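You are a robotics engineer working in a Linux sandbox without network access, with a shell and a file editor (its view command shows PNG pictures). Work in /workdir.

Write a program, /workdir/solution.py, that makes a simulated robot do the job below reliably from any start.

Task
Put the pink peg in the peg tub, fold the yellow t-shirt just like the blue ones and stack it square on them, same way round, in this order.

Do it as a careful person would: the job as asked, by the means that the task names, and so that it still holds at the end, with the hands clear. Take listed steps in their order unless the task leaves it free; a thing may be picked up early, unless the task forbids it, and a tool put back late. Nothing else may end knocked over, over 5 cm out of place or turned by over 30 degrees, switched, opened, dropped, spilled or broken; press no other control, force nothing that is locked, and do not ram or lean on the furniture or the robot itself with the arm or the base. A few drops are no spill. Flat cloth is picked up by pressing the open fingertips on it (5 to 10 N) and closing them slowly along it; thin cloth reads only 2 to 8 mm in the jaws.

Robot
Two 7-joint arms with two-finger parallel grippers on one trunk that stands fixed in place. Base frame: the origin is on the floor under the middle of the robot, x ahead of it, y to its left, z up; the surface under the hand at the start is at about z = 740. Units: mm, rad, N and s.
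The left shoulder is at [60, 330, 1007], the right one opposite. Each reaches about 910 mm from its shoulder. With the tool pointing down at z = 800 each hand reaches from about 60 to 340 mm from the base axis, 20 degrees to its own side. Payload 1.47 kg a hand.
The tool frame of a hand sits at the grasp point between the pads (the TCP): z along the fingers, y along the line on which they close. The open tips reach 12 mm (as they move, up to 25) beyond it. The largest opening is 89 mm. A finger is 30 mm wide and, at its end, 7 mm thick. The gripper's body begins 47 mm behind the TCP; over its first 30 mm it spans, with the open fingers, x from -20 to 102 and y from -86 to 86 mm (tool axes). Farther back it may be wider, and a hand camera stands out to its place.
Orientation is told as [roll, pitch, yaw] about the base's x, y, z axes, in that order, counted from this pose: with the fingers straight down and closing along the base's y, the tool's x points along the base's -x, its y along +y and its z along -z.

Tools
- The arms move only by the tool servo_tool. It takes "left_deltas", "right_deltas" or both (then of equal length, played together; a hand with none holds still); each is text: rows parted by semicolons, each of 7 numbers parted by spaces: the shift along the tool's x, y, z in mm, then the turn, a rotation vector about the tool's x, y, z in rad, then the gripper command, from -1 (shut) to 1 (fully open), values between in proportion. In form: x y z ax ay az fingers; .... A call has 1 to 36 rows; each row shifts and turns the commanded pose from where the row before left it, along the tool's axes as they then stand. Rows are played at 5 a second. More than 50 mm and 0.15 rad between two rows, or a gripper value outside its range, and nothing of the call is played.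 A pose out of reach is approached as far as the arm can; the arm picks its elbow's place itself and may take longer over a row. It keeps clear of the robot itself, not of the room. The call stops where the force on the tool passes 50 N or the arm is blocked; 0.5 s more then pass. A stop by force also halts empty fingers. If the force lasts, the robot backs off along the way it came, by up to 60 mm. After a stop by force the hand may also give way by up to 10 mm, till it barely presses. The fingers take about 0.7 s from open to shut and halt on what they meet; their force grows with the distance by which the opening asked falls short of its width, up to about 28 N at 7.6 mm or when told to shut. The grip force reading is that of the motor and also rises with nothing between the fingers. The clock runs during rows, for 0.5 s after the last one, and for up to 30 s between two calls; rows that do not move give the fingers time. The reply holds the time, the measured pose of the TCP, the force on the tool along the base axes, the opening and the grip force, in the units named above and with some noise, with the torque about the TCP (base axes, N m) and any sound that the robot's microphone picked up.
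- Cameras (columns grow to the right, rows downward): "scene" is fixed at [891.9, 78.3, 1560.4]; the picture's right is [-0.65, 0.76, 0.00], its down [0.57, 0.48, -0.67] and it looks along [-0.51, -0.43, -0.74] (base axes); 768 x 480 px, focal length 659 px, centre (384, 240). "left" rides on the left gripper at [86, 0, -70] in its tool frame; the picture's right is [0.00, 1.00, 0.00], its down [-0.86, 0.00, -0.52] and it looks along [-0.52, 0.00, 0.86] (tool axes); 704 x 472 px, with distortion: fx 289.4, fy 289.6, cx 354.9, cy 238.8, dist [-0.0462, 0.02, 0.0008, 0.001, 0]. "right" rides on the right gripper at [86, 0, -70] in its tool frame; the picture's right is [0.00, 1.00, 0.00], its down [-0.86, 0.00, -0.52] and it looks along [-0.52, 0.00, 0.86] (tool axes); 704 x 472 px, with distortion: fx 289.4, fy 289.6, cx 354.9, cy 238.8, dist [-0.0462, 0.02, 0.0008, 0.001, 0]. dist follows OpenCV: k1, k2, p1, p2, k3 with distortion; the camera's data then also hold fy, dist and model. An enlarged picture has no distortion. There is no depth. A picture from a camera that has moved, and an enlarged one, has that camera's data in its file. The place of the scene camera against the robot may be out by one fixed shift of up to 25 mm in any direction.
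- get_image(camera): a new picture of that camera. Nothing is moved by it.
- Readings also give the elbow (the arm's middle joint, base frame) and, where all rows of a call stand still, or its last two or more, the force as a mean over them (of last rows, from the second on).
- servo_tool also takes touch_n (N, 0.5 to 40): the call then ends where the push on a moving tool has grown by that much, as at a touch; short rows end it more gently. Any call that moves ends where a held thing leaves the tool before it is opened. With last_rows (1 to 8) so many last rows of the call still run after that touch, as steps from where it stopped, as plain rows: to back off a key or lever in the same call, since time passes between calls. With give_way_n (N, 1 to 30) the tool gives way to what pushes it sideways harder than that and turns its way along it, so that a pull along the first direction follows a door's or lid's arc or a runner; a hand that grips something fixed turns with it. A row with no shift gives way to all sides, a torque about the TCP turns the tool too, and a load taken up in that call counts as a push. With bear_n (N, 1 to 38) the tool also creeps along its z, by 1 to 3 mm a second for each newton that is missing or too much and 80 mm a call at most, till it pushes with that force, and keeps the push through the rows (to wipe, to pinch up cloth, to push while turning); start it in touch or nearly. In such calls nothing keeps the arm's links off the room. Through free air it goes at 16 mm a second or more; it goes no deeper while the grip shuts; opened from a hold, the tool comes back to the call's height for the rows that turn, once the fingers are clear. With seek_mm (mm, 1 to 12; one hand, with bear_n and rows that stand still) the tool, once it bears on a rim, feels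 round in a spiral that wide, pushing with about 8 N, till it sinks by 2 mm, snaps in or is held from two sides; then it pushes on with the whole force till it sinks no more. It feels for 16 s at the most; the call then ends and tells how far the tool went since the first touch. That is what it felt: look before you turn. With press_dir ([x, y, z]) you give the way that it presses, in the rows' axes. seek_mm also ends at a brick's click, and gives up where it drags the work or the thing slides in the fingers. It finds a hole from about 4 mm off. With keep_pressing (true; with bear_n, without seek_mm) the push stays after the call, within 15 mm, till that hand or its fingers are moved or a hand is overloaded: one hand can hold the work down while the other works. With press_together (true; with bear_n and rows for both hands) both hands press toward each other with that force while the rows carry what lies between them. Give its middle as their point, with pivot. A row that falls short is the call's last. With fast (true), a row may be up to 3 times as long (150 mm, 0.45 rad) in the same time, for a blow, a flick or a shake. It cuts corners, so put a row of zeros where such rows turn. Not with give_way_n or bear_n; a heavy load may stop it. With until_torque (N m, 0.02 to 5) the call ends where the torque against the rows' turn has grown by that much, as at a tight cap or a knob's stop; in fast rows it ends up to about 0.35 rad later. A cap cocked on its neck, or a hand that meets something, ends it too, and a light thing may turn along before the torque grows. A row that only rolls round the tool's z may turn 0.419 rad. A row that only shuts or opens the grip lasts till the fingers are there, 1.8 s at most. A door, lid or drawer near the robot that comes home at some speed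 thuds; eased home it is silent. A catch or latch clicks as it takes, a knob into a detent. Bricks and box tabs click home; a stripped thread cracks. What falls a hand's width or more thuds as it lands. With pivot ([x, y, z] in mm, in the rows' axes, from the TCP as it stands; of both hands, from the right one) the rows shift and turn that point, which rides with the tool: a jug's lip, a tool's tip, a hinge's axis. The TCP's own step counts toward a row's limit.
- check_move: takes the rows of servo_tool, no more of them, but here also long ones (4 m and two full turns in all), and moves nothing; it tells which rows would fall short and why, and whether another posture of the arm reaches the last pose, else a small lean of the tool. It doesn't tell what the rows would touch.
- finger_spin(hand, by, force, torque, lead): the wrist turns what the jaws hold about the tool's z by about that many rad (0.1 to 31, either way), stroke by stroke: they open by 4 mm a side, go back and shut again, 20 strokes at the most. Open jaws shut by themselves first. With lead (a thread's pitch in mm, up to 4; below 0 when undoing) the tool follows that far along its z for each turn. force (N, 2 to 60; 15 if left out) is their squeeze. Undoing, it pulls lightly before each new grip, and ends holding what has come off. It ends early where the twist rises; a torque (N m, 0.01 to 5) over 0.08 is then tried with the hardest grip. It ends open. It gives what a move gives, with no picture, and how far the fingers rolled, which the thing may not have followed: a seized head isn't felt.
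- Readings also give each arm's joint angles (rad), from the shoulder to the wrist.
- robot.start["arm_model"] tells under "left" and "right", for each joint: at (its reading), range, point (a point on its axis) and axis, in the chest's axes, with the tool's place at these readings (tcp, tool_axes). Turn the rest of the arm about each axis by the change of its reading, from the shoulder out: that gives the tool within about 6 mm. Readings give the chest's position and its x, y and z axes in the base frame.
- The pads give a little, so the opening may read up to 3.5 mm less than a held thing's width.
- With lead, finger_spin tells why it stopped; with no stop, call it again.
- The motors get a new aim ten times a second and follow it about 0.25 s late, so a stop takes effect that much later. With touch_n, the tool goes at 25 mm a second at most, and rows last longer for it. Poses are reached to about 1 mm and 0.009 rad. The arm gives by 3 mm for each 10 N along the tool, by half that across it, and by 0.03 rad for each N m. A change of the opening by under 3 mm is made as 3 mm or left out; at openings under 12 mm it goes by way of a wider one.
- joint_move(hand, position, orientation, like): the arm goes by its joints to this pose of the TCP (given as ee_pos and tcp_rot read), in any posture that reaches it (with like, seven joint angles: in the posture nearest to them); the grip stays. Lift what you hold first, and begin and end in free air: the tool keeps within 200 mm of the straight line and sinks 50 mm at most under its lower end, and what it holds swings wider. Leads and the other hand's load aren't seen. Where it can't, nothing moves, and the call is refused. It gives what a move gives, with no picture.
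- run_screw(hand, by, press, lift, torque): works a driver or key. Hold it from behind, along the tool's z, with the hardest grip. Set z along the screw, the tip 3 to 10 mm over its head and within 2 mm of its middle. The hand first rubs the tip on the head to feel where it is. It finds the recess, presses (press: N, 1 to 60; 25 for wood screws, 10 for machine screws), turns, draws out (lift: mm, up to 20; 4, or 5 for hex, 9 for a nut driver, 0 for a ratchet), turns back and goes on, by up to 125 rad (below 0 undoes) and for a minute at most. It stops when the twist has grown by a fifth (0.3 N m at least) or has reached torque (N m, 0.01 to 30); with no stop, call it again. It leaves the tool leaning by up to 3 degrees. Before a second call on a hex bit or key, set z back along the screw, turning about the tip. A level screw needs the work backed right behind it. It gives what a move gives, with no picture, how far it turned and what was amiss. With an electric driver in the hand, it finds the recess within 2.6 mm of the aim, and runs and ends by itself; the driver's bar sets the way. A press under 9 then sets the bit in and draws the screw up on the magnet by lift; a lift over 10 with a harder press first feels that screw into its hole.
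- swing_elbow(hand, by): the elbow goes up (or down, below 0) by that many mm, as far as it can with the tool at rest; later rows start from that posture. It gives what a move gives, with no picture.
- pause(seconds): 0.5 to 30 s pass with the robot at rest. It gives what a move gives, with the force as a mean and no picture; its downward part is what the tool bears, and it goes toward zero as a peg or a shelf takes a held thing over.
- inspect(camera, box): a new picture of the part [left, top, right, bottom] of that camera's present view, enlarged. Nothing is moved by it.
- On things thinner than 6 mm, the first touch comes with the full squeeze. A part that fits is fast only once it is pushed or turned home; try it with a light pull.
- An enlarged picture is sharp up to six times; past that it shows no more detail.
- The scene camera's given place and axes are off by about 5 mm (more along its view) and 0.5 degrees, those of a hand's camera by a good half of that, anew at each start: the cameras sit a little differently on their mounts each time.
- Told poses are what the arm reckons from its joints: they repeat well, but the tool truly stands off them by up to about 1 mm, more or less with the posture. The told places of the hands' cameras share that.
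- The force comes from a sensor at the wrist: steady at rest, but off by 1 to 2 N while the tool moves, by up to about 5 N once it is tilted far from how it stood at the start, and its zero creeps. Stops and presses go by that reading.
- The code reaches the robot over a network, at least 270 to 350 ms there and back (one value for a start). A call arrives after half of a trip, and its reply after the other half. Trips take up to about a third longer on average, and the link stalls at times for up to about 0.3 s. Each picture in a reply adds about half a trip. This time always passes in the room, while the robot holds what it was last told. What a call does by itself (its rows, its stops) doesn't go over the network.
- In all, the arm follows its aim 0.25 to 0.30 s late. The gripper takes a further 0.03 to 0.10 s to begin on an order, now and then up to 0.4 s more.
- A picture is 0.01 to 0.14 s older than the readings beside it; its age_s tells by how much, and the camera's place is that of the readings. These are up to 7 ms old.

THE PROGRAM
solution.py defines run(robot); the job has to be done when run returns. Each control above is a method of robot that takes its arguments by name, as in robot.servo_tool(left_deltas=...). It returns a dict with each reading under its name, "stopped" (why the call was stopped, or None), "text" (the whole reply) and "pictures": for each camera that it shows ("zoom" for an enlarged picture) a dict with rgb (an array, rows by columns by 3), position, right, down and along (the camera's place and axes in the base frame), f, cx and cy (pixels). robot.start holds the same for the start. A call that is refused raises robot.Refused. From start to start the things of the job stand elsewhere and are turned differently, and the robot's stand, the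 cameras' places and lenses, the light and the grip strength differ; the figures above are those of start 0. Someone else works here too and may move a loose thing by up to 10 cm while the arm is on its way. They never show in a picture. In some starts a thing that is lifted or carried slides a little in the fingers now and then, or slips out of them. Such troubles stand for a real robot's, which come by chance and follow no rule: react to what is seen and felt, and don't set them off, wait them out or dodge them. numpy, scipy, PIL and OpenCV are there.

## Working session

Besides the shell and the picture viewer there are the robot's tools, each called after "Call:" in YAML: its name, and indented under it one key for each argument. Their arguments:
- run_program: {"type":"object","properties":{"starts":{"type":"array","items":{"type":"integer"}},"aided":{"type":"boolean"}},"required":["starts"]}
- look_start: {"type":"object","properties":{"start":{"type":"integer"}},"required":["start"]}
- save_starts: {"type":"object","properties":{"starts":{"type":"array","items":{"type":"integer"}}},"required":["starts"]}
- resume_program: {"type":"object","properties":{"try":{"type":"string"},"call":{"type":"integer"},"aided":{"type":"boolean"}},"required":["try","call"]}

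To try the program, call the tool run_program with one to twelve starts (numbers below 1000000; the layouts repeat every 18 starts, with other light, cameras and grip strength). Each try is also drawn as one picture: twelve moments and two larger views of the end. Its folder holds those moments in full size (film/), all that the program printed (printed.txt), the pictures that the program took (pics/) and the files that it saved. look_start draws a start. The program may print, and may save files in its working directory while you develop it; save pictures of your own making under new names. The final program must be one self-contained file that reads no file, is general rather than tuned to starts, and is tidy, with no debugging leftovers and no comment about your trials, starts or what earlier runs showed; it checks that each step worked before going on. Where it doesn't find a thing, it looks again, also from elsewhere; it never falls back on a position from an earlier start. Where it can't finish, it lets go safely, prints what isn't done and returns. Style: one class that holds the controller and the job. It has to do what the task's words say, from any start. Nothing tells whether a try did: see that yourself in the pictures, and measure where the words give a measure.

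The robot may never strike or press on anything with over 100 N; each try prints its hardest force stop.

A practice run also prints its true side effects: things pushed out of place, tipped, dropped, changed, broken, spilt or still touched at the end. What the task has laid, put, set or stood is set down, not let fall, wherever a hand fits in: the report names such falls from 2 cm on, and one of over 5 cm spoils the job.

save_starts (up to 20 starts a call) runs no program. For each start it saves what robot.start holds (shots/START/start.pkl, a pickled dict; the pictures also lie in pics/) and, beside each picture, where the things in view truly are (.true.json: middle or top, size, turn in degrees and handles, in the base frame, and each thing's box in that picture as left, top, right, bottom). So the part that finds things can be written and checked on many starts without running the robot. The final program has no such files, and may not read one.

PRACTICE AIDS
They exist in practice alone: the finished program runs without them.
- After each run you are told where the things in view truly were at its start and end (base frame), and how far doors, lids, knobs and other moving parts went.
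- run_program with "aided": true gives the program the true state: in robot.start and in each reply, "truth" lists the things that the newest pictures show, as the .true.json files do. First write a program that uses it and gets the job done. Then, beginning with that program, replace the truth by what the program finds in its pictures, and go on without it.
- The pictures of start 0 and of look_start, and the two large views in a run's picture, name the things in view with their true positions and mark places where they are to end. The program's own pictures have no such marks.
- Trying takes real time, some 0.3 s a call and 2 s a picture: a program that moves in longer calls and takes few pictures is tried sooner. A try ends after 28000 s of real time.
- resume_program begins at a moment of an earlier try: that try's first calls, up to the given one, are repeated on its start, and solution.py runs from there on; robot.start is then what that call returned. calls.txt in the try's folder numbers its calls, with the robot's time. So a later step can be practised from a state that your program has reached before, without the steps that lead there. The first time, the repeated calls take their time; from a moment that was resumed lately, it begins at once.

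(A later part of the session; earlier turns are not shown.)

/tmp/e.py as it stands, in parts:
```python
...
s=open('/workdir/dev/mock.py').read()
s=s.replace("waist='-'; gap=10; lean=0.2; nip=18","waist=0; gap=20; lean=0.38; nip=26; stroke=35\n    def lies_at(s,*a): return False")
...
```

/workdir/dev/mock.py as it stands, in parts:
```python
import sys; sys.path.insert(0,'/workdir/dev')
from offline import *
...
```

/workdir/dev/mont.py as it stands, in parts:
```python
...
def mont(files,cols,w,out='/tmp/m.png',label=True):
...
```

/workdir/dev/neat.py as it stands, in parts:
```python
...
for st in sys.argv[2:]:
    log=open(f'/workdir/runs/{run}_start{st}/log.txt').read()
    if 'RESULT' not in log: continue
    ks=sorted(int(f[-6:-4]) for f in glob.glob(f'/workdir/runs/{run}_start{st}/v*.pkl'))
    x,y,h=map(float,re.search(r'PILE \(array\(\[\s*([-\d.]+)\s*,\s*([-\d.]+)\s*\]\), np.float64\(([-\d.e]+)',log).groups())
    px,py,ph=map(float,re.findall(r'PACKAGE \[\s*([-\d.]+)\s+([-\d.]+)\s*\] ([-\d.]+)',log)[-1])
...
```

Call:
run_program:
  starts: [126,144,141,134,136,61,132,127,130,131,139,143]
  aided: true

```text
start 126: the program ran to its end; ended at 887 s after 352 calls; force stops 1, the hardest at 50 N; side effects: none; picture: runs/027_start126/film.png
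truly, at the start (base frame, mm): pink peg middle [682.0, -441.0, 748.0], turned 118.0 degrees; tee peg tub top [665.0, -595.0, 744.0], turned -90.0 degrees; yellow t-shirt middle [528.0, -134.0, 774.0], its own corners (two of the hem, then the upper outer ends) [[465.0, -108.0, 742.0], [516.0, -130.0, 741.0], [518.0, -232.0, 741.0], [505.0, -36.0, 745.0]], the middle of its top edge [610.0, -175.0, 742.0], 21% lying open; folded blue t-shirt middle [484.0, -549.0, 771.0], turned -88.0 degrees; folded blue t-shirt middle [482.0, -545.0, 750.0], turned -91.0 degrees; peg tub middle [665.0, -595.0, 757.0], turned -90.0 degrees
truly, at the end (base frame, mm): pink peg middle [667.0, -594.0, 752.0], turned 89.0 degrees; tee peg tub top [665.0, -595.0, 744.0], turned -90.0 degrees; yellow t-shirt middle [453.0, -571.0, 802.0], its own corners (two of the hem, then the upper outer ends) [[521.0, -487.0, 796.0], [462.0, -600.0, 789.0], [466.0, -604.0, 782.0], [484.0, -587.0, 818.0]], the middle of its top edge [536.0, -568.0, 783.0], 24% lying open; folded blue t-shirt middle [484.0, -549.0, 771.0], turned -88.0 degrees; folded blue t-shirt middle [482.0, -545.0, 750.0], turned -91.0 degrees; peg tub middle [665.0, -595.0, 757.0], turned -90.0 degrees
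retrying: the shirt is on the pile, but it is not of the size of the others and its edges are off and it is not square
retrying: the cloth is not in the hand
retrying: the cloth is not in the hand
retrying: the cloth is not in the hand
retrying: the shirt is on the pile, but it is not of the size of the others and its edges are off and it is not square
not done: folding and stacking the shirt; seeing that the peg is still in the tub

start 144: the program ran to its end; ended at 663 s after 258 calls; force stops 0; side effects: none; picture: runs/027_start144/film.png
truly, at the start (base frame, mm): pink peg middle [682.0, -441.0, 748.0], turned 118.0 degrees; tee peg tub top [665.0, -595.0, 744.0], turned -90.0 degrees; yellow t-shirt middle [528.0, -135.0, 774.0], its own corners (two of the hem, then the upper outer ends) [[465.0, -108.0, 742.0], [516.0, -130.0, 741.0], [518.0, -232.0, 741.0], [505.0, -36.0, 745.0]], the middle of its top edge [610.0, -175.0, 742.0], 21% lying open; folded blue t-shirt middle [484.0, -549.0, 771.0], turned -88.0 degrees; folded blue t-shirt middle [482.0, -545.0, 750.0], turned -91.0 degrees
truly, at the end (base frame, mm): pink peg middle [669.0, -600.0, 752.0], turned 92.0 degrees; tee peg tub top [665.0, -595.0, 744.0], turned -90.0 degrees; yellow t-shirt middle [421.0, -368.0, 770.0], its own corners (two of the hem, then the upper outer ends) [[408.0, -267.0, 771.0], [379.0, -403.0, 799.0], [435.0, -355.0, 802.0], [449.0, -415.0, 778.0]], the middle of its top edge [366.0, -367.0, 782.0], 18% lying open; folded blue t-shirt middle [484.0, -549.0, 771.0], turned -88.0 degrees; folded blue t-shirt middle [482.0, -545.0, 750.0], turned -91.0 degrees; peg tub middle [665.0, -595.0, 757.0], turned -90.0 degrees
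retrying: the shirt is folded, but it is not of the size of the others and its edges are off and it is not square
retrying: a move fell short (no way there)
while letting go: a move fell short (no way there)
while letting go: a move fell short (no way there)
not done: folding and stacking the shirt; seeing that the peg is still in the tub

start 141: the program ran to its end; ended at 1117 s after 430 calls; force stops 0; side effects: none; picture: runs/027_start141/film.png
truly, at the start (base frame, mm): pink peg middle [755.0, 141.0, 748.0], turned 73.0 degrees; tee peg tub top [715.0, -45.0, 744.0], turned -90.0 degrees; yellow t-shirt middle [642.0, 419.0, 774.0], its own corners (two of the hem, then the upper outer ends) [[574.0, 409.0, 742.0], [629.0, 416.0, 741.0], [683.0, 330.0, 741.0], [572.0, 492.0, 745.0]], the middle of its top edge [734.0, 426.0, 742.0], 21% lying open; folded blue t-shirt middle [531.0, 23.0, 771.0], turned -87.0 degrees; folded blue t-shirt middle [530.0, 27.0, 750.0], turned -90.0 degrees; peg tub middle [715.0, -45.0, 757.0], turned -90.0 degrees
truly, at the end (base frame, mm): pink peg middle [721.0, -42.0, 752.0], turned -92.0 degrees; tee peg tub top [711.0, -46.0, 744.0], turned -90.0 degrees; yellow t-shirt middle [513.0, 18.0, 794.0], its own corners (two of the hem, then the upper outer ends) [[609.0, 58.0, 794.0], [610.0, -10.0, 790.0], [547.0, 11.0, 789.0], [488.0, 32.0, 792.0]], the middle of its top edge [610.0, 33.0, 787.0], 27% lying open
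retrying: the shirt is folded, but it is not of the size of the others

start 134: the program ran to its end; ended at 746 s after 274 calls; force stops 0; side effects: none; picture: runs/027_start134/film.png
truly, at the start (base frame, mm): pink peg middle [695.0, -85.0, 748.0], turned -76.0 degrees; tee peg tub top [765.0, -345.0, 744.0], turned -90.0 degrees; yellow t-shirt middle [658.0, 74.0, 774.0], its own corners (two of the hem, then the upper outer ends) [[591.0, 88.0, 742.0], [645.0, 76.0, 741.0], [666.0, -24.0, 741.0], [617.0, 166.0, 745.0]], the middle of its top edge [746.0, 49.0, 742.0], 21% lying open; folded blue t-shirt middle [583.0, -283.0, 771.0], turned -89.0 degrees; folded blue t-shirt middle [581.0, -280.0, 750.0], turned -91.0 degrees
truly, at the end (base frame, mm): pink peg middle [760.0, -351.0, 752.0], turned 89.0 degrees; tee peg tub top [764.0, -348.0, 744.0], turned -90.0 degrees; yellow t-shirt middle [644.0, 89.0, 747.0], its own corners (two of the hem, then the upper outer ends) [[751.0, 299.0, 751.0], [857.0, 48.0, 751.0], [535.0, -62.0, 753.0], [539.0, 239.0, 761.0]], the middle of its top edge [465.0, 59.0, 748.0], 73% lying open; folded blue t-shirt middle [583.0, -283.0, 771.0], turned -89.0 degrees; folded blue t-shirt middle [581.0, -280.0, 750.0], turned -91.0 degrees; peg tub middle [764.0, -348.0, 757.0], turned -90.0 degrees
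retrying: the shirt is folded, but it is not of the size of the others and a part of it sticks out and it is not square
retrying: the shirt would not lie flat
not done: folding and stacking the shirt; seeing that the peg is still in the tub

start 136: the program ran to its end; ended at 1019 s after 391 calls; force stops 0; side effects: none; picture: runs/027_start136/film.png
truly, at the start (base frame, mm): pink peg middle [759.0, -321.0, 748.0], turned -96.0 degrees; tee peg tub top [665.0, -495.0, 744.0], turned -90.0 degrees; yellow t-shirt middle [502.0, 63.0, 774.0], its own corners (two of the hem, then the upper outer ends) [[434.0, 52.0, 742.0], [489.0, 60.0, 741.0], [545.0, -25.0, 741.0], [430.0, 134.0, 745.0]], the middle of its top edge [593.0, 73.0, 742.0], 21% lying open; folded blue t-shirt middle [561.0, -300.0, 771.0], turned -78.0 degrees; folded blue t-shirt middle [560.0, -291.0, 750.0], turned -81.0 degrees; peg tub middle [665.0, -495.0, 757.0], turned -90.0 degrees
truly, at the end (base frame, mm): pink peg middle [665.0, -499.0, 752.0], turned 89.0 degrees; tee peg tub top [665.0, -495.0, 744.0], turned -90.0 degrees; yellow t-shirt middle [540.0, -294.0, 796.0], its own corners (two of the hem, then the upper outer ends) [[640.0, -257.0, 796.0], [637.0, -322.0, 790.0], [526.0, -248.0, 806.0], [529.0, -311.0, 786.0]], the middle of its top edge [635.0, -253.0, 802.0], 25% lying open; folded blue t-shirt middle [561.0, -300.0, 771.0], turned -78.0 degrees; peg tub middle [665.0, -495.0, 757.0], turned -90.0 degrees; folded blue t-shirt middle [560.0, -291.0, 750.0], turned -81.0 degrees
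retrying: the shirt is on the pile, but it is not of the size of the others and its edges are off and a part of it sticks out and it is not square

start 61: the program ran to its end; ended at 927 s after 354 calls; force stops 0; side effects: none; picture: runs/027_start61/film.png
truly, at the start (base frame, mm): pink peg middle [670.0, -84.0, 748.0], turned 117.0 degrees; tee peg tub top [760.0, -252.0, 744.0], turned -54.0 degrees; yellow t-shirt middle [629.0, 201.0, 774.0], its own corners (two of the hem, then the upper outer ends) [[561.0, 212.0, 742.0], [616.0, 202.0, 741.0], [641.0, 104.0, 741.0], [584.0, 291.0, 745.0]], the middle of its top edge [718.0, 180.0, 742.0], 21% lying open; folded blue t-shirt middle [542.0, -285.0, 771.0], turned -87.0 degrees; folded blue t-shirt middle [541.0, -280.0, 750.0], turned -90.0 degrees
truly, at the end (base frame, mm): pink peg middle [769.0, -257.0, 752.0], turned 126.0 degrees; tee peg tub top [760.0, -252.0, 744.0], turned -54.0 degrees; yellow t-shirt middle [532.0, -282.0, 798.0], its own corners (two of the hem, then the upper outer ends) [[622.0, -191.0, 793.0], [602.0, -375.0, 793.0], [569.0, -243.0, 793.0], [550.0, -328.0, 794.0]], the middle of its top edge [631.0, -270.0, 789.0], 27% lying open; folded blue t-shirt middle [542.0, -285.0, 771.0], turned -87.0 degrees; folded blue t-shirt middle [541.0, -280.0, 750.0], turned -90.0 degrees; peg tub middle [760.0, -252.0, 757.0], turned -54.0 degrees
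retrying: the shirt is on the pile, but it is not of the size of the others and a part of it sticks out and it is not square
retrying: the shirt is on the pile, but it is not of the size of the others and its edges are off
not done: folding and stacking the shirt; seeing that the peg is still in the tub

start 132: the program ran to its end; ended at 830 s after 331 calls; force stops 0; side effects: none; picture: runs/027_start132/film.png
truly, at the start (base frame, mm): pink peg middle [740.0, 101.0, 748.0], turned 116.0 degrees; tee peg tub top [715.0, -145.0, 744.0], turned -90.0 degrees; yellow t-shirt middle [580.0, 397.0, 774.0], its own corners (two of the hem, then the upper outer ends) [[514.0, 415.0, 742.0], [567.0, 400.0, 741.0], [583.0, 299.0, 741.0], [544.0, 492.0, 745.0]], the middle of its top edge [667.0, 368.0, 742.0], 21% lying open; folded blue t-shirt middle [533.0, -83.0, 771.0], turned -89.0 degrees; folded blue t-shirt middle [531.0, -80.0, 750.0], turned -91.0 degrees; peg tub middle [715.0, -145.0, 757.0], turned -90.0 degrees
truly, at the end (base frame, mm): pink peg middle [708.0, -149.0, 752.0], turned 119.0 degrees; tee peg tub top [707.0, -148.0, 744.0], turned -90.0 degrees; yellow t-shirt middle [515.0, -97.0, 796.0], its own corners (two of the hem, then the upper outer ends) [[600.0, -64.0, 794.0], [607.0, -103.0, 796.0], [531.0, -104.0, 790.0], [482.0, -143.0, 796.0]], the middle of its top edge [614.0, -84.0, 801.0], 24% lying open
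retrying: the shirt is on the pile, but it is not of the size of the others and a part of it sticks out and it is not square
retrying: the cloth is not in the hand
retrying: the shirt is on the pile, but it is not of the size of the others
not done: folding and stacking the shirt; seeing that the peg is still in the tub

start 127: the program ran to its end; ended at 440 s after 180 calls; force stops 0; side effects: none; picture: runs/027_start127/film.png
truly, at the start (base frame, mm): pink peg middle [572.0, -147.0, 748.0], turned -72.0 degrees; tee peg tub top [665.0, -395.0, 744.0], turned -90.0 degrees; yellow t-shirt middle [597.0, 48.0, 774.0], its own corners (two of the hem, then the upper outer ends) [[531.0, 65.0, 742.0], [584.0, 50.0, 741.0], [600.0, -50.0, 741.0], [561.0, 142.0, 745.0]], the middle of its top edge [684.0, 18.0, 742.0], 21% lying open; folded blue t-shirt middle [483.0, -333.0, 771.0], turned -89.0 degrees; folded blue t-shirt middle [481.0, -330.0, 750.0], turned -91.0 degrees
truly, at the end (base frame, mm): pink peg middle [664.0, -393.0, 752.0], turned 89.0 degrees; tee peg tub top [665.0, -395.0, 744.0], turned -90.0 degrees; yellow t-shirt middle [468.0, -332.0, 797.0], its own corners (two of the hem, then the upper outer ends) [[543.0, -277.0, 809.0], [569.0, -390.0, 795.0], [478.0, -332.0, 804.0], [457.0, -360.0, 795.0]], the middle of its top edge [558.0, -326.0, 797.0], 25% lying open; folded blue t-shirt middle [483.0, -333.0, 771.0], turned -89.0 degrees; folded blue t-shirt middle [481.0, -330.0, 750.0], turned -91.0 degrees; peg tub middle [665.0, -395.0, 757.0], turned -90.0 degrees

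start 130: the program ran to its end; ended at 828 s after 311 calls; force stops 0; side effects: none; picture: runs/027_start130/film.png
truly, at the start (base frame, mm): pink peg middle [590.0, -218.0, 748.0], turned 98.0 degrees; tee peg tub top [665.0, -495.0, 744.0], turned -90.0 degrees; yellow t-shirt middle [573.0, -65.0, 774.0], its own corners (two of the hem, then the upper outer ends) [[509.0, -39.0, 742.0], [561.0, -61.0, 741.0], [564.0, -163.0, 741.0], [549.0, 33.0, 745.0]], the middle of its top edge [656.0, -105.0, 742.0], 20% lying open; folded blue t-shirt middle [483.0, -433.0, 771.0], turned -89.0 degrees; folded blue t-shirt middle [481.0, -430.0, 750.0], turned -91.0 degrees; peg tub middle [665.0, -495.0, 757.0], turned -90.0 degrees
truly, at the end (base frame, mm): pink peg middle [669.0, -490.0, 752.0], turned -89.0 degrees; tee peg tub top [665.0, -495.0, 744.0], turned -90.0 degrees; yellow t-shirt middle [444.0, 8.0, 747.0], its own corners (two of the hem, then the upper outer ends) [[656.0, 120.0, 742.0], [588.0, -146.0, 742.0], [357.0, -214.0, 744.0], [333.0, 200.0, 741.0]], the middle of its top edge [417.0, 36.0, 746.0], 70% lying open; folded blue t-shirt middle [483.0, -433.0, 771.0], turned -89.0 degrees; folded blue t-shirt middle [481.0, -430.0, 750.0], turned -91.0 degrees; peg tub middle [665.0, -495.0, 757.0], turned -90.0 degrees
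retrying: the shirt is on the pile, but it is not square
retrying: the shirt would not lie flat
not done: folding and stacking the shirt; seeing that the peg is still in the tub

start 131: the program ran to its end; ended at 720 s after 283 calls; force stops 0; side effects: none; picture: runs/027_start131/film.png
truly, at the start (base frame, mm): pink peg middle [632.0, 1.0, 748.0], turned -107.0 degrees; tee peg tub top [715.0, -245.0, 744.0], turned -90.0 degrees; yellow t-shirt middle [520.0, 200.0, 774.0], its own corners (two of the hem, then the upper outer ends) [[452.0, 210.0, 742.0], [507.0, 201.0, 741.0], [534.0, 103.0, 741.0], [474.0, 290.0, 745.0]], the middle of its top edge [610.0, 181.0, 742.0], 21% lying open; folded blue t-shirt middle [533.0, -183.0, 771.0], turned -89.0 degrees; folded blue t-shirt middle [531.0, -180.0, 750.0], turned -91.0 degrees; peg tub middle [715.0, -245.0, 757.0], turned -90.0 degrees
truly, at the end (base frame, mm): pink peg middle [712.0, -245.0, 752.0], turned -90.0 degrees; tee peg tub top [715.0, -245.0, 744.0], turned -90.0 degrees; yellow t-shirt middle [527.0, -173.0, 800.0], its own corners (two of the hem, then the upper outer ends) [[611.0, -107.0, 807.0], [550.0, -233.0, 788.0], [581.0, -177.0, 803.0], [547.0, -151.0, 788.0]], the middle of its top edge [620.0, -204.0, 803.0], 23% lying open; folded blue t-shirt middle [533.0, -183.0, 771.0], turned -89.0 degrees; folded blue t-shirt middle [531.0, -180.0, 750.0], turned -91.0 degrees; peg tub middle [715.0, -245.0, 757.0], turned -90.0 degrees
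retrying: the shirt is folded, but it is not of the size of the others and its edges are off and a part of it sticks out and it is not square

start 139: the program ran to its end; ended at 411 s after 175 calls; force stops 0; side effects: none; picture: runs/027_start139/film.png
truly, at the start (base frame, mm): pink peg middle [535.0, -108.0, 748.0], turned 88.0 degrees; tee peg tub top [701.0, -292.0, 744.0], turned 9.0 degrees; yellow t-shirt middle [477.0, 130.0, 774.0], its own corners (two of the hem, then the upper outer ends) [[413.0, 102.0, 742.0], [465.0, 123.0, 741.0], [540.0, 55.0, 741.0], [389.0, 181.0, 745.0]], the middle of its top edge [563.0, 161.0, 742.0], 21% lying open; folded blue t-shirt middle [486.0, -350.0, 771.0], turned -88.0 degrees; folded blue t-shirt middle [485.0, -346.0, 750.0], turned -90.0 degrees; peg tub middle [701.0, -292.0, 757.0], turned 9.0 degrees
truly, at the end (base frame, mm): pink peg middle [706.0, -296.0, 752.0], turned 7.0 degrees; tee peg tub top [701.0, -292.0, 744.0], turned 9.0 degrees; yellow t-shirt middle [462.0, -355.0, 798.0], its own corners (two of the hem, then the upper outer ends) [[556.0, -322.0, 794.0], [568.0, -382.0, 808.0], [471.0, -370.0, 788.0], [425.0, -315.0, 798.0]], the middle of its top edge [537.0, -344.0, 809.0], 25% lying open; folded blue t-shirt middle [486.0, -350.0, 771.0], turned -88.0 degrees; folded blue t-shirt middle [485.0, -346.0, 750.0], turned -90.0 degrees; peg tub middle [701.0, -292.0, 757.0], turned 9.0 degrees

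start 143: the program ran to its end; ended at 645 s after 261 calls; force stops 0; side effects: none; picture: runs/027_start143/film.png
truly, at the start (base frame, mm): pink peg middle [579.0, 237.0, 748.0], turned -91.0 degrees; tee peg tub top [665.0, -95.0, 744.0], turned -90.0 degrees; yellow t-shirt middle [578.0, 397.0, 774.0], its own corners (two of the hem, then the upper outer ends) [[512.0, 420.0, 742.0], [565.0, 400.0, 741.0], [572.0, 299.0, 741.0], [549.0, 494.0, 745.0]], the middle of its top edge [662.0, 361.0, 742.0], 21% lying open; folded blue t-shirt middle [483.0, -33.0, 771.0], turned -89.0 degrees; folded blue t-shirt middle [481.0, -30.0, 750.0], turned -91.0 degrees; peg tub middle [665.0, -95.0, 757.0], turned -90.0 degrees
truly, at the end (base frame, mm): pink peg middle [666.0, -102.0, 752.0], turned -84.0 degrees; tee peg tub top [665.0, -95.0, 744.0], turned -90.0 degrees; yellow t-shirt middle [463.0, -36.0, 796.0], its own corners (two of the hem, then the upper outer ends) [[573.0, 27.0, 801.0], [530.0, -110.0, 801.0], [504.0, -31.0, 794.0], [460.0, -55.0, 788.0]], the middle of its top edge [552.0, -42.0, 794.0], 28% lying open
retrying: the shirt is folded, but it is not of the size of the others and its edges are off and a part of it sticks out and it is not square
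retrying: the shirt is on the pile, but it is not of the size of the others and its edges are off
not done: folding and stacking the shirt; seeing that the peg is still in the tub
```

```bash
cd /workdir; for s in 126 144 141 134 136 61 132 127 130 131 139 143; do echo "== $s"; grep -E "VARIANT|STRIP|HEM|HELD|FAULTS|RESULT|PATTED|CRASH|FLAT|leant" runs/027_start$s/log.txt | sed -E "s/\{'name.*('top_z': [0-9.]+).*/\1/; s/np.float64//; s/([0-9]\.[0-9]{2})[0-9]+/\1/g" | awk '/STRIP/{a=$0;next} /HEM/{print a} {print}' | cut -c1-130; done
cat > dev/att.py <<'EOF'
import cv2,glob,sys,re,numpy as np
sys.path.insert(0,'/workdir/dev'); from mont import mont
# att.py RUN WIDTH starts : per attempt: flat, strip, package, result
run,w=sys.argv[1],int(sys.argv[2]); fs=[]
def crop(f,txt,H=250):
    if f is None: return np.zeros((H*2,300,3),np.uint8)
    im=cv2.imread(f); hsv=cv2.cvtColor(im,cv2.COLOR_BGR2HSV); m=(hsv[...,0]>15)&(hsv[...,0]<37)&(hsv[...,1]>115)
    ys,xs=np.nonzero(m); cy,cx=int(np.median(ys)),int(np.median(xs))
    p=cv2.copyMakeBorder(im,200,200,200,200,cv2.BORDER_CONSTANT)
    c=cv2.resize(p[cy+200-H//2:cy+200+H//2,cx+125:cx+275],None,fx=2,fy=2,interpolation=cv2.INTER_CUBIC)
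    cv2.putText(c,txt,(4,22),0,.8,(255,255,255),2,cv2.LINE_AA); return c
for st in sys.argv[3:]:
    d=f'/workdir/runs/{run}_start{st}/'; last=None; atts=[]
    for l in open(d+'log.txt'):
        m=re.search(r'FOUND (v\d+_yellow.png)',l)
        if m: last=d+m.group(1)
        if l.startswith('FLAT'): atts.append({})
        for key in ('HEM','PACKAGE','RESULT'):
            if l.strip().startswith(key) and atts: atts[-1][key]=last
    for i,a in enumerate(atts):
        p=np.vstack([crop(a.get('PACKAGE'),'',140)[:280],crop(a.get('RESULT'),'',140)[:280]])
        fs.append(np.hstack([crop(a.get('HEM'),f'{st}/{i}',280),p]))
mont(fs,1600//w,w)
EOF
python3 dev/att.py 027 400 126 144 141 134 136 61 132 127 130 131 139 143
```

```text
== 126
VARIANT order 0 stroke 35 iron True pat False
FLAT 92 (array([771.11 ,   4.43]), (-3.13))
  STRIP [-87 -87 -87 -84 -82 -86 -90 -92 -90 -84] [73 81 85 90 90 92 92 90 84 80]
  HEM 333.29 59.00 [[-58.0, -8.0], [50.0, -16.0]]
  FAULTS [-16.45 -13.62  -4.    -0.05] fill 0.89
  HELD 8.34 [[-55.0, 182.0], [71.0, 187.0]] [7.2, 8.4] [753, 749]
  FAULTS [19.11 20.64 -5.48  0.14] fill 0.89
RESULT 'top_z': 841.0
FLAT 270 (array([8.00e+02, 3.54e-01]), (-3.02))
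  STRIP [-84 -83 -87 -85 -84 -86 -88 -87 -87 -83] [75 81 87 88 88 90 89 87 81 83]
  HEM 340.90 58.05 [[-63.0, -11.0], [49.0, -0.0]]
  HELD 12.61 [[-50.0, 178.0], [76.0, 178.0]] [9.2, 6.4] [755, 746]
  FAULTS [15.13 11.39 -0.56  0.07] fill 0.79
RESULT 'top_z': 839.0
== 144
VARIANT order -1 stroke 35 iron False pat False
FLAT 85 (array([789.69  ,  -1.96]), (-3.15))
  STRIP [-111 -104  -91  -89  -86  -84  -85  -86  -92  -91] [ 88  96 101  95  90  89  89  86  82  77]
  HEM 387.56 80.04 [[-80.0, 12.0], [66.0, 12.0]]
  FAULTS [4.15e+01 1.11e+01 0.00e+00 2.00e-02] fill 0.82
FLAT 190 (array([785.96,   1.09]), (-3.10))
  STRIP [-99 -97 -89 -87 -89 -89 -87 -85 -86 -84] [87 91 93 91 89 90 90 86 80 76]
  HEM 379.54 71.18 [[-81.0, -1.0], [63.0, 14.0]]
  HELD -19.55 [[-83.0, 182.0], [43.0, 200.0]] [7.2, 7.2] [752, 748]
== 141
VARIANT order 0 stroke 50 iron False pat True
FLAT 122 (array([830.53, 256.74]), (2.98))
  STRIP [-68 -77 -83 -85 -86 -88 -88 -89 -85 -80] [79 81 80 79 79 87 88 90 90 85]
  HEM 331.28 56 [[-33.0, -10.0], [51.0, -0.0]]
  FAULTS [ 7.41 -3.86 -4.07 -0.01] fill 0.85
FLAT 331 (array([835.92 , 250.46]), (2.85))
  STRIP [-83 -84 -82 -88 -87 -83 -84 -83 -82 -79] [75 82 83 86 89 89 88 84 76 65]
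  HEM 323.60 57.73 [[-60.0, -13.0], [50.0, -11.0]]
  HELD -3.68 [[-67.0, 184.0], [59.0, 194.0]] [8.4, 7.6] [748, 748]
  FAULTS [-4.95 -9.94 -7.52 -0.08] fill 0.92
RESULT 'top_z': 828.0
  FAULTS [-4.23 -9.46 -4.31 -0.07] fill 0.91
PATTED 'top_z': 819.0
== 134
VARIANT order -1 stroke 50 iron False pat False
FLAT 91 (array([877.01,  46.97]), (3.11))
  STRIP [-88 -91 -93 -92 -85 -85 -82 -82 -83 -83] [82 91 91 90 89 87 84 80 79 77]
  HEM 357.99 64.03 [[-61.0, 3.0], [57.0, 3.0]]
  FAULTS [ 1.41e+01 -9.50e-01  2.31e+00  1.00e-02] fill 0.83
== 136
VARIANT order 0 stroke 35 iron False pat False
FLAT 85 (array([788.68,  69.85]), (-3.17))
  STRIP [-83 -85 -86 -88 -86 -88 -88 -85 -81 -77] [84 84 84 88 90 89 87 87 81 69]
  HEM 344.35 61.15 [[-59.0, -6.0], [65.0, -11.0]]
  FAULTS [-6.41 -9.45 -5.21 -0.02] fill 0.86
  HELD -3.35 [[-66.0, 201.0], [60.0, 198.0]] [2.7, 8.3] [750, 748]
  FAULTS [1.17 5.51 2.17 0.01] fill 0.83
RESULT 'top_z': 833.0
FLAT 302 (array([789.22,  67.20]), (3.17))
  STRIP [-76 -83 -89 -90 -89 -90 -88 -87 -84 -79] [83 86 87 85 82 93 92 90 83 72]
  HEM 345.26 60.15 [[-52.0, -12.0], [59.0, 2.0]]
  HELD -15.11 [[-78.0, 190.0], [48.0, 184.0]] [6.5, 8.0] [751, 749]
  FAULTS [-3.4  -5.03 -8.32 -0.06] fill 0.93
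RESULT 'top_z': 830.0
== 61
VARIANT order -1 stroke 35 iron False pat True
FLAT 89 (array([836.88,  44.18]), (3.04))
  STRIP [-86 -88 -84 -85 -85 -84 -82 -83 -87 -87] [83 85 84 86 85 87 87 84 80 75]
  HEM 384.49 64.69 [[-62.0, 15.0], [63.0, 15.0]]
  FAULTS [-13.16 -12.58  -2.81  -0.03] fill 0.87
  HELD 2.45 [[-61.0, 191.0], [65.0, 197.0]] [8.1, 6.0] [753, 748]
  FAULTS [ 1.45e+01 -1.12e+00  7.30e+00  1.00e-02] fill 0.83
RESULT 'top_z': 824.0
FLAT 290 (array([864.65,  75.73]), (3.12))
  STRIP [-108 -105  -99  -93  -87  -81  -87  -87  -88  -86] [105 105  98  94  86  82  86  86  88  89]
  HEM 394.30 84.47 [[-87.0, 11.0], [86.0, 29.0]]
  HELD -9.35 [[-72.0, 182.0], [54.0, 196.0]] [5.6, 5.2] [750, 747]
  FAULTS [ 2.21e+01  1.81e+00 -2.91e+00 -1.00e-02] fill 0.85
RESULT 'top_z': 829.0
== 132
VARIANT order 0 stroke 50 iron False pat False
FLAT 78 (array([830.56, 132.08]), (2.83))
  STRIP [-77 -83 -86 -88 -88 -88 -88 -85 -80 -73] [80 81 85 88 89 90 87 84 79 73]
  HEM 351.75 57.10 [[-51.0, -6.0], [60.0, -5.0]]
  FAULTS [-14.62 -15.38  -4.05  -0.03] fill 0.87
  HELD 0.93 [[-62.0, 173.0], [64.0, 198.0]] [6.0, 7.6] [747, 749]
  FAULTS [ 3.58 -5.5   0.86  0.08] fill 0.84
RESULT 'top_z': 842.0
FLAT 247 (array([823.97, 123.94]), (2.86))
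  STRIP [-80 -82 -86 -86 -84 -87 -87 -86 -85 -83] [76 81 85 88 87 89 89 85 82 76]
  HEM 339.23 56.49 [[-56.0, -8.0], [52.0, -12.0]]
  HELD -2.06 [[-65.0, 198.0], [61.0, 177.0]] [6.8, 8.4] [748, 750]
  FAULTS [ 2.   -1.   -5.   -0.08] fill 0.92
RESULT 'top_z': 824.0
== 127
VARIANT order -1 stroke 50 iron False pat False
FLAT 91 (array([772.94,  24.92]), (-3.15))
  STRIP [-75 -82 -87 -89 -84 -81 -81 -82 -83 -82] [73 82 85 89 86 85 86 82 79 74]
  HEM 376.93 56 [[-48.0, 11.0], [52.0, 13.0]]
  FAULTS [-13.99 -13.21  -6.    -0.08] fill 0.92
  HELD -10.86 [[-74.0, 176.0], [52.0, 189.0]] [6.3, 6.6] [752, 750]
  FAULTS [ -8.62 -14.03  -8.57  -0.1 ] fill 0.94
RESULT 'top_z': 825.0
== 130
VARIANT order 0 stroke 35 iron False pat True
FLAT 89 (array([783.75,  -6.75]), (3.11))
  STRIP [-80 -86 -88 -89 -85 -88 -88 -87 -85 -81] [82 84 88 87 87 92 92 87 79 71]
  HEM 340.51 60.02 [[-58.0, -8.0], [60.0, -11.0]]
  FAULTS [ -8.68 -11.43  -4.    -0.02] fill 0.86
  HELD -3.03 [[-66.0, 189.0], [60.0, 205.0]] [4.4, 4.4] [752, 746]
  FAULTS [-5.93 -5.34 -4.38  0.02] fill 0.82
RESULT 'top_z': 836.0
== 131
VARIANT order -1 stroke 35 iron False pat False
FLAT 92 (array([830.62,  59.38]), (2.88))
  STRIP [-108  -93  -83  -84  -84  -84  -84  -86  -90  -88] [82 84 88 91 86 89 90 86 82 74]
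  HEM 372.25 72.36 [[-68.0, 1.0], [52.0, 10.0]]
  FAULTS [17.67  7.61  4.35  0.03] fill 0.81
FLAT 202 (array([833.75,  59.51]), (2.91))
  STRIP [-77 -80 -86 -91 -91 -90 -85 -84 -85 -86] [75 82 87 91 85 87 88 88 85 81]
  HEM 372.77 56 [[-55.0, 7.0], [55.0, 8.0]]
  HELD 6.01 [[-57.0, 187.0], [69.0, 202.0]] [11.5, 6.1] [749, 745]
  FAULTS [-2.01 -5.57 -7.   -0.08] fill 0.92
RESULT 'top_z': 828.0
== 139
VARIANT order 0 stroke 50 iron False pat False
FLAT 90 (array([775.        ,  15.59]), (-3.18))
  STRIP [-77 -80 -87 -89 -88 -85 -86 -82 -83 -84] [77 82 83 87 88 87 87 84 83 74]
  HEM 353.76 57.05 [[-53.0, -4.0], [55.0, -10.0]]
  FAULTS [-16.98 -15.81  -5.62  -0.06] fill 0.9
  HELD 6.11 [[-57.0, 181.0], [69.0, 176.0]] [7.2, 6.8] [752, 748]
  FAULTS [-12.65 -11.25  -9.01  -0.1 ] fill 0.94
RESULT 'top_z': 827.0
== 143
VARIANT order -1 stroke 50 iron False pat True
FLAT 79 (array([771.59, 196.44]), (2.85))
  STRIP [ -97 -114  -81  -75  -77  -78  -78  -81  -85  -86] [84 91 96 93 85 85 81 77 73 69]
  HEM 381.15 74.58 [[-69.0, 9.0], [65.0, 27.0]]
  FAULTS [23.74  8.37  1.6   0.05] fill 0.79
FLAT 188 (array([779.20 , 180.64]), (2.78))
  STRIP [-81 -85 -84 -81 -79 -77 -77 -77 -78 -77] [69 80 87 90 81 78 78 77 75 70]
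  HEM 350.44 56 [[-48.0, 2.0], [45.0, 5.0]]
  HELD -9.85 [[-73.0, 179.0], [53.0, 187.0]] [6.7, 4.8] [746, 749]
  FAULTS [17.76  2.55 -2.33 -0.03] fill 0.87
RESULT 'top_z': 823.0
```

View /tmp/m.png

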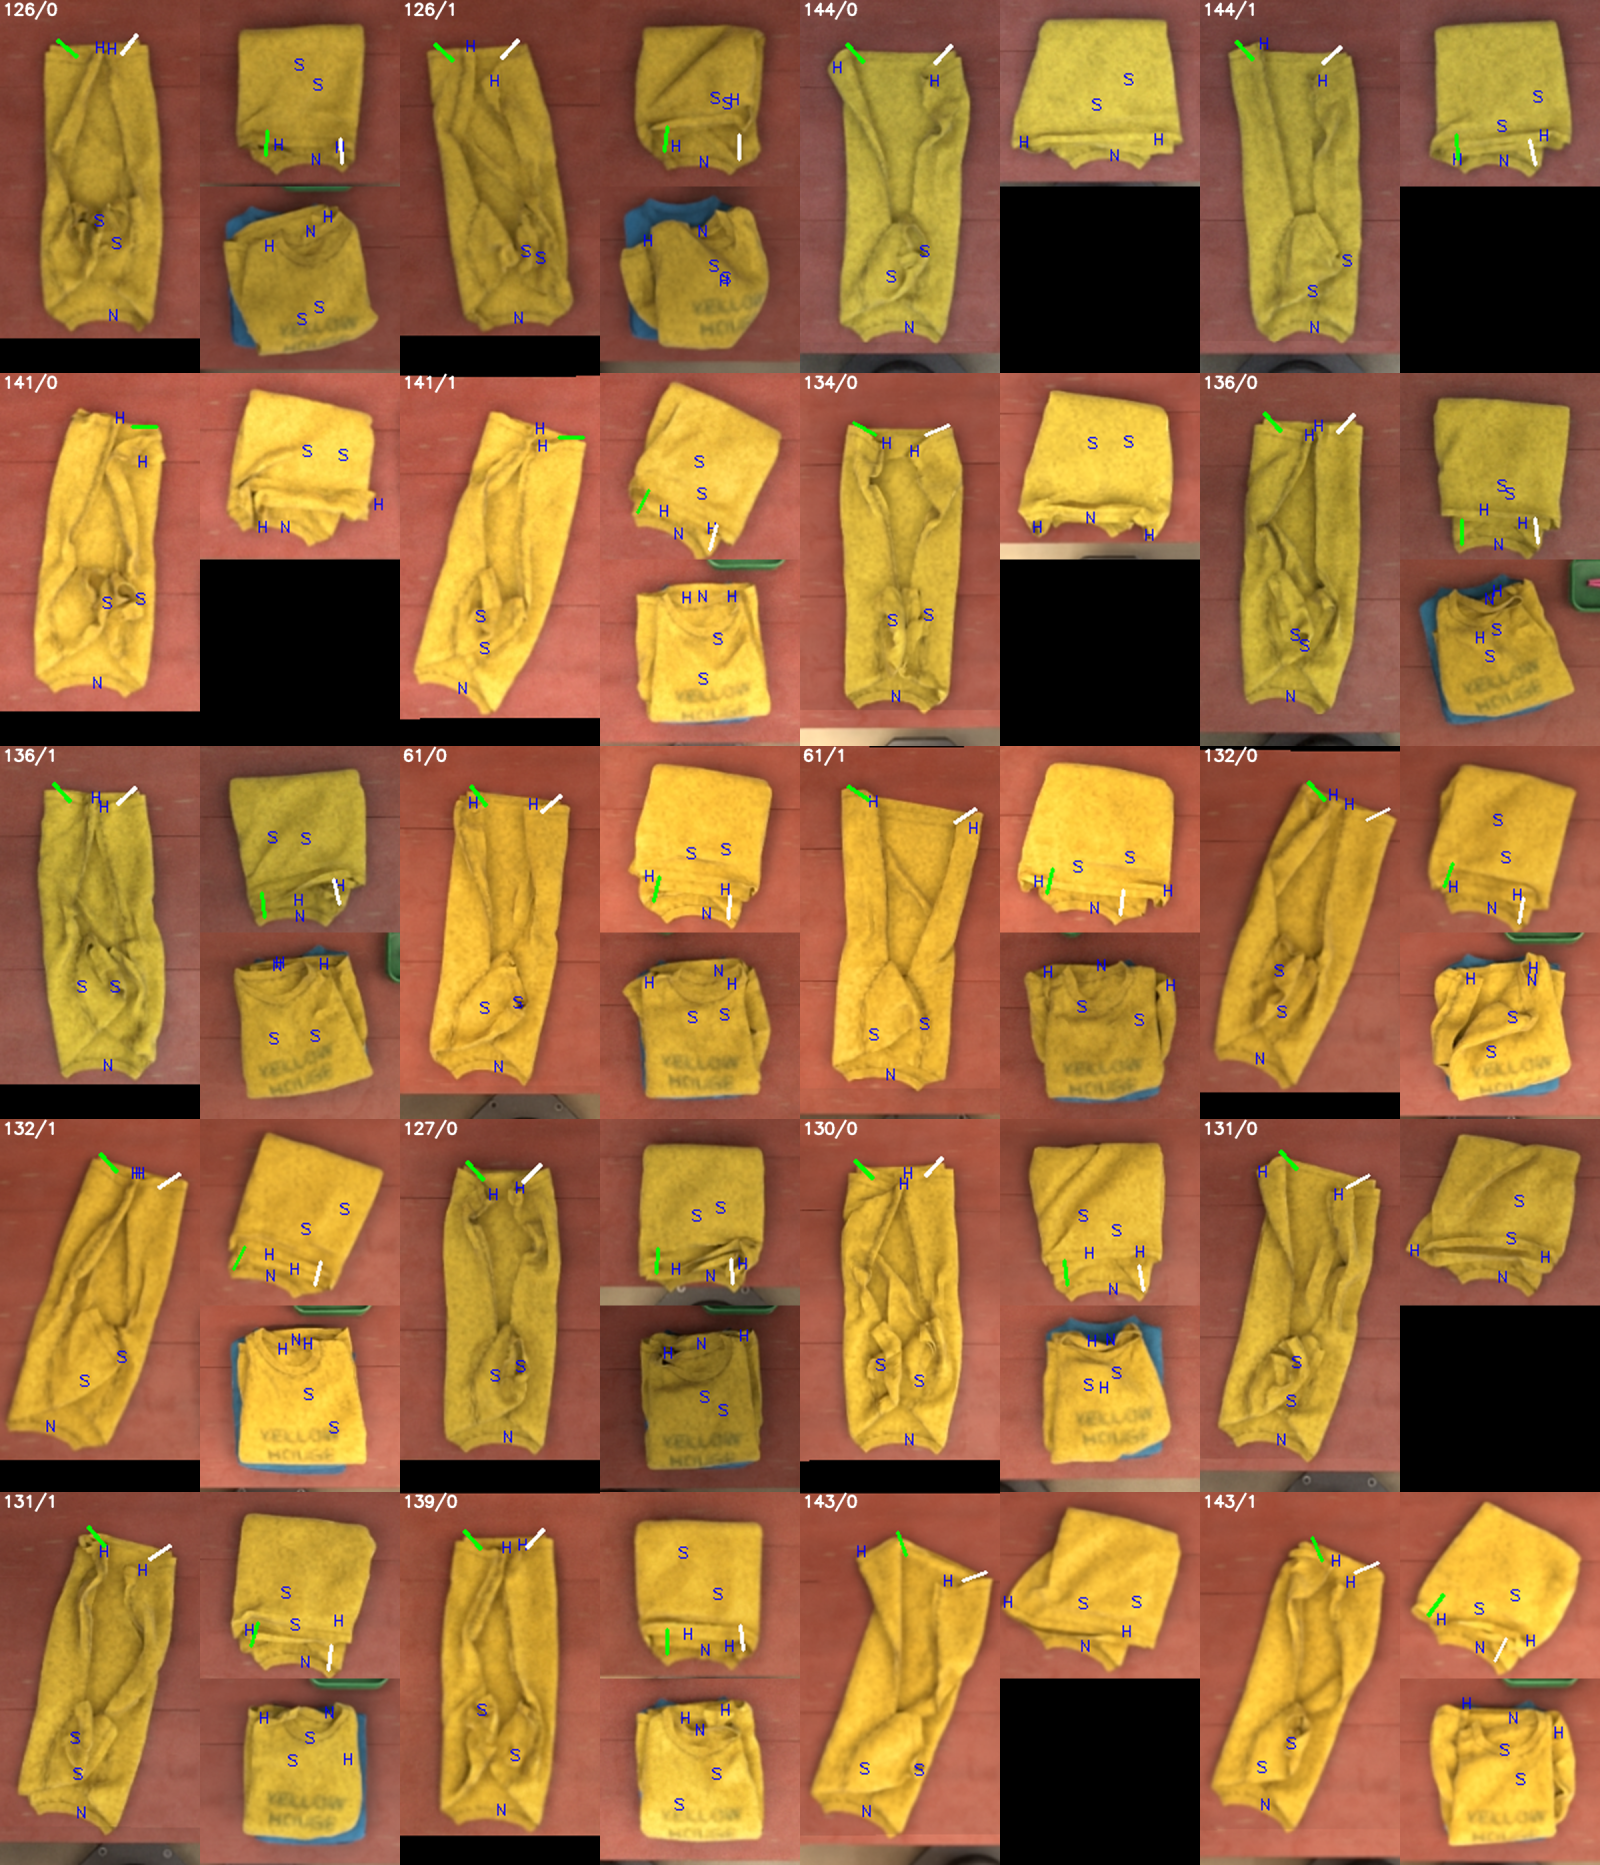

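```bash
cd /workdir; cat > dev/sn.py <<'EOF'
import sys,glob,cv2,numpy as np
sys.path.insert(0,'/workdir/dev'); from mont import mont
# sn.py RUN WIDTH start:idx,idx ...
run,w=sys.argv[1],int(sys.argv[2]); fs=[]
for a in sys.argv[3:]:
    st,_,ix=a.partition(':'); g=sorted(glob.glob(f'/workdir/runs/{run}_start{st}/s[0-9]*_*.png'))
    for f in ([g[int(i)] for i in ix.split(',')] if ix else g):
        im=cv2.resize(cv2.imread(f),(w,w),interpolation=cv2.INTER_AREA)
        cv2.putText(im,f'{st}:{f.split("/")[-1][1:-4]}',(4,14),0,.5,(255,255,255),1,cv2.LINE_AA); fs.append(im)
mont(fs,1600//w,w)
EOF
python3 dev/sn.py 027 266 126 132 141:1,2,3 139 130 136:0,1,2 127 144; grep -A16 HELD runs/027_start126/log.txt | grep servo | head -12 | cut -c1-150; echo; grep -A22 HELD runs/027_start144/log.txt | cut -c1-330
```

```text
#159 servo 1747/375 [443  48 825] f[ 0.1 -0.1 -0.3] w6.4 j[ 1.6  0.1 -1.  -2.1] [433 -60 821] f[ 0.   0.4 -0.1] w7.2 j[-0.9 -0.2  1.6  1.8] 
#162 servo 1791/379 [ 514   48 1005] f[ 0.  -0.1 -0.3] w6.4 j[ 1.5  0.1 -1.2 -1.5] [ 507  -67 1005] f[0.3 0.7 0.1] w7.2 j[-1.5 -0.2  1.8  1.8] 
#164 servo 1856/386 [ 350 -510 1004] f[ 0.  -0.2 -0.5] w6.4 j[ 1.5  1.1 -0.7 -0.9] [ 355 -625 1003] f[-0.5  0.4 -0.1] w7.2 j[-2.2  1.   2.   1.3] 
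#165 servo 1886/388 [ 421 -492  902] f[ 0.3 -1.8 -0.2] w6.4 j[ 1.4  1.3 -0.6 -1.1] [ 433 -617  901] f[-0.2  2.   0. ] w7.2 j[-2.   1.   1.7  1.4] 
#166 servo 1904/389 [ 421 -492  902] f[-0.1  0.2  0. ] w30.4 j[ 1.4  1.3 -0.6 -1.1] [ 433 -617  901] f[0.  0.3 0.1] w7.2 j[-2.   1.   1.7  1.4] 
#167 servo 1937/392 [ 537 -417  802] f[0.1 0.2 0.2] w30.4 j[ 1.2  1.4 -0.5 -1.5] [ 548 -617  800] f[-1.7  0.   3.7] w7.6 j[-1.5  1.2  1.4  1.4] 
#169 servo 2006/396 [ 538 -316  917] f[0.3 0.5 0.2] w44.4 j[ 1.3  0.8 -0.5 -1.8] [ 583 -636  967] f[ 0.1 -0.2 -0.1] w43.2 j[-1.3  1.   1.4  1.3] 
#171 servo 2023/402 [510 462 990] f[ 0.2  0.3 -0.2] w44.4 j[-0.1 -0.  -0.2 -0.3] [ 487 -504  803] f[-0.3  0.   0.2] w43.6 j[-1.7  1.   1.5  1.7] 
#172 servo 2058/406 [511 461 990] f[ 0.3  0.  -0.4] w44.4 j[-0.1 -0.  -0.2 -0.3] [ 575 -518  971] f[0.  0.3 0. ] w43.2 j[-1.4  0.9  1.6  1.6] 
#174 servo 2065/412 [511 461 990] f[ 0.1  0.2 -0.1] w44.4 j[-0.1 -0.  -0.2 -0.3] [ 432 -551 1204] f[ 0.1  0.  -0.3] w88.8 j[-0.6 -0.3 -0.  -0.6] 
#334 servo 4190/848 [475  -1 825] f[-0.3 -0.2 -0.2] w8.0 j[ 1.   0.2 -0.4 -2. ] [ 465 -109  819] f[ 0.  -0.3 -0.4] w5.2 j[-1.1 -0.1  1.6  2.1] ['stops
#337 servo 4223/852 [ 541   -5 1001] f[-0.4 -0.9 -0.4] w8.0 j[ 0.9  0.2 -0.5 -1.5] [ 530 -119  993] f[ 0.3  0.2 -0.5] w5.2 j[-0.8  0.2  1.3  2.1] ['st

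  HELD -19.553904277626888 [[-83.0, 182.0], [43.0, 200.0]] [7.2, 7.2] [752, 748]
#249 servo 3119/642 [455  53 825] f[-0.4  0.2  0.8] w6.0 j[ 2.4 -0.2 -1.8 -1.5] [448 -57 820] f[-0.8 -0.2 -0.7] w6.0 j[-1.3 -0.1  1.9  1.9] 
  LIES left 0.0
  LIES right 0.0
#252 servo 3170/646 [ 524   62 1003] f[ 0.4 -0.4  0.6] w6.0 j[ 2.2 -0.1 -1.8 -1.3] [ 536  -54 1015] f[-0.6  0.3 -0.8] w6.0 j[-1.8 -0.4  2.1  1.6] 
#254 servo 3214/650 [ 417 -270 1004] f[ 0.1 -4.5  1. ] w6.0 j[ 3.1 -1.  -1.6  0. ] [ 420 -403 1015] f[-0.4  4.9 -1.1] w6.0 j[-2.1  0.7  2.2  1.6] ['left hand out of reach, approached as far as the arm can: row 13 (row 13: joint 1 at its end (1 is at the shoulder); short by 21.0 mm and 0.017 rad)']
  TROUBLE a move fell short (no way there)
#255 servo 3228/651 [ 424 -269 1004] f[ 0.9 -4.9  0.6] w6.0 j[ 3.1 -1.1 -1.6  0.1] [ 435 -403 1015] f[-0.8  5.4 -1.2] w6.0 j[-2.1  0.7  2.1  1.6] ['left hand out of reach, approached as far as the arm can: row 2 (row 2: joint 1 at its end (1 is at the shoulder); short by 10.0 mm and 0.0 rad)']
#256 servo 3257/654 [ 426 -270 1006] f[0.2 0.8 1. ] w36.0 j[ 3.1 -1.1 -1.6  0.1] [ 436 -404 1030] f[-0.4 -0.2 -0.7] w36.0 j[-2.1  0.7  2.1  1.6] ['left hand out of reach, approached as far as the arm can: row 2 (row 2: joint 1 at its end (1 is at the shoulder); short by 13.0 mm and 0.017 rad)']
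#257 joint 3271/660 [510 462 991] f[-0.6  0.5  0.2] w36.0 j[-0.2 -0.  -0.1 -0.3] [ 436 -405 1030] f[-0.5 -0.4 -0.5] w36.0 j[-2.1  0.7  2.1  1.6] 
#258 joint 3275/663 [510 462 991] f[-0.4 -0.1  0.1] w36.0 j[-0.2 -0.  -0.1 -0.3] [ 509 -463  990] f[-0.2 -0.4 -0.4] w36.0 j[-0.4 -0.   0.2 -0.3] 
```

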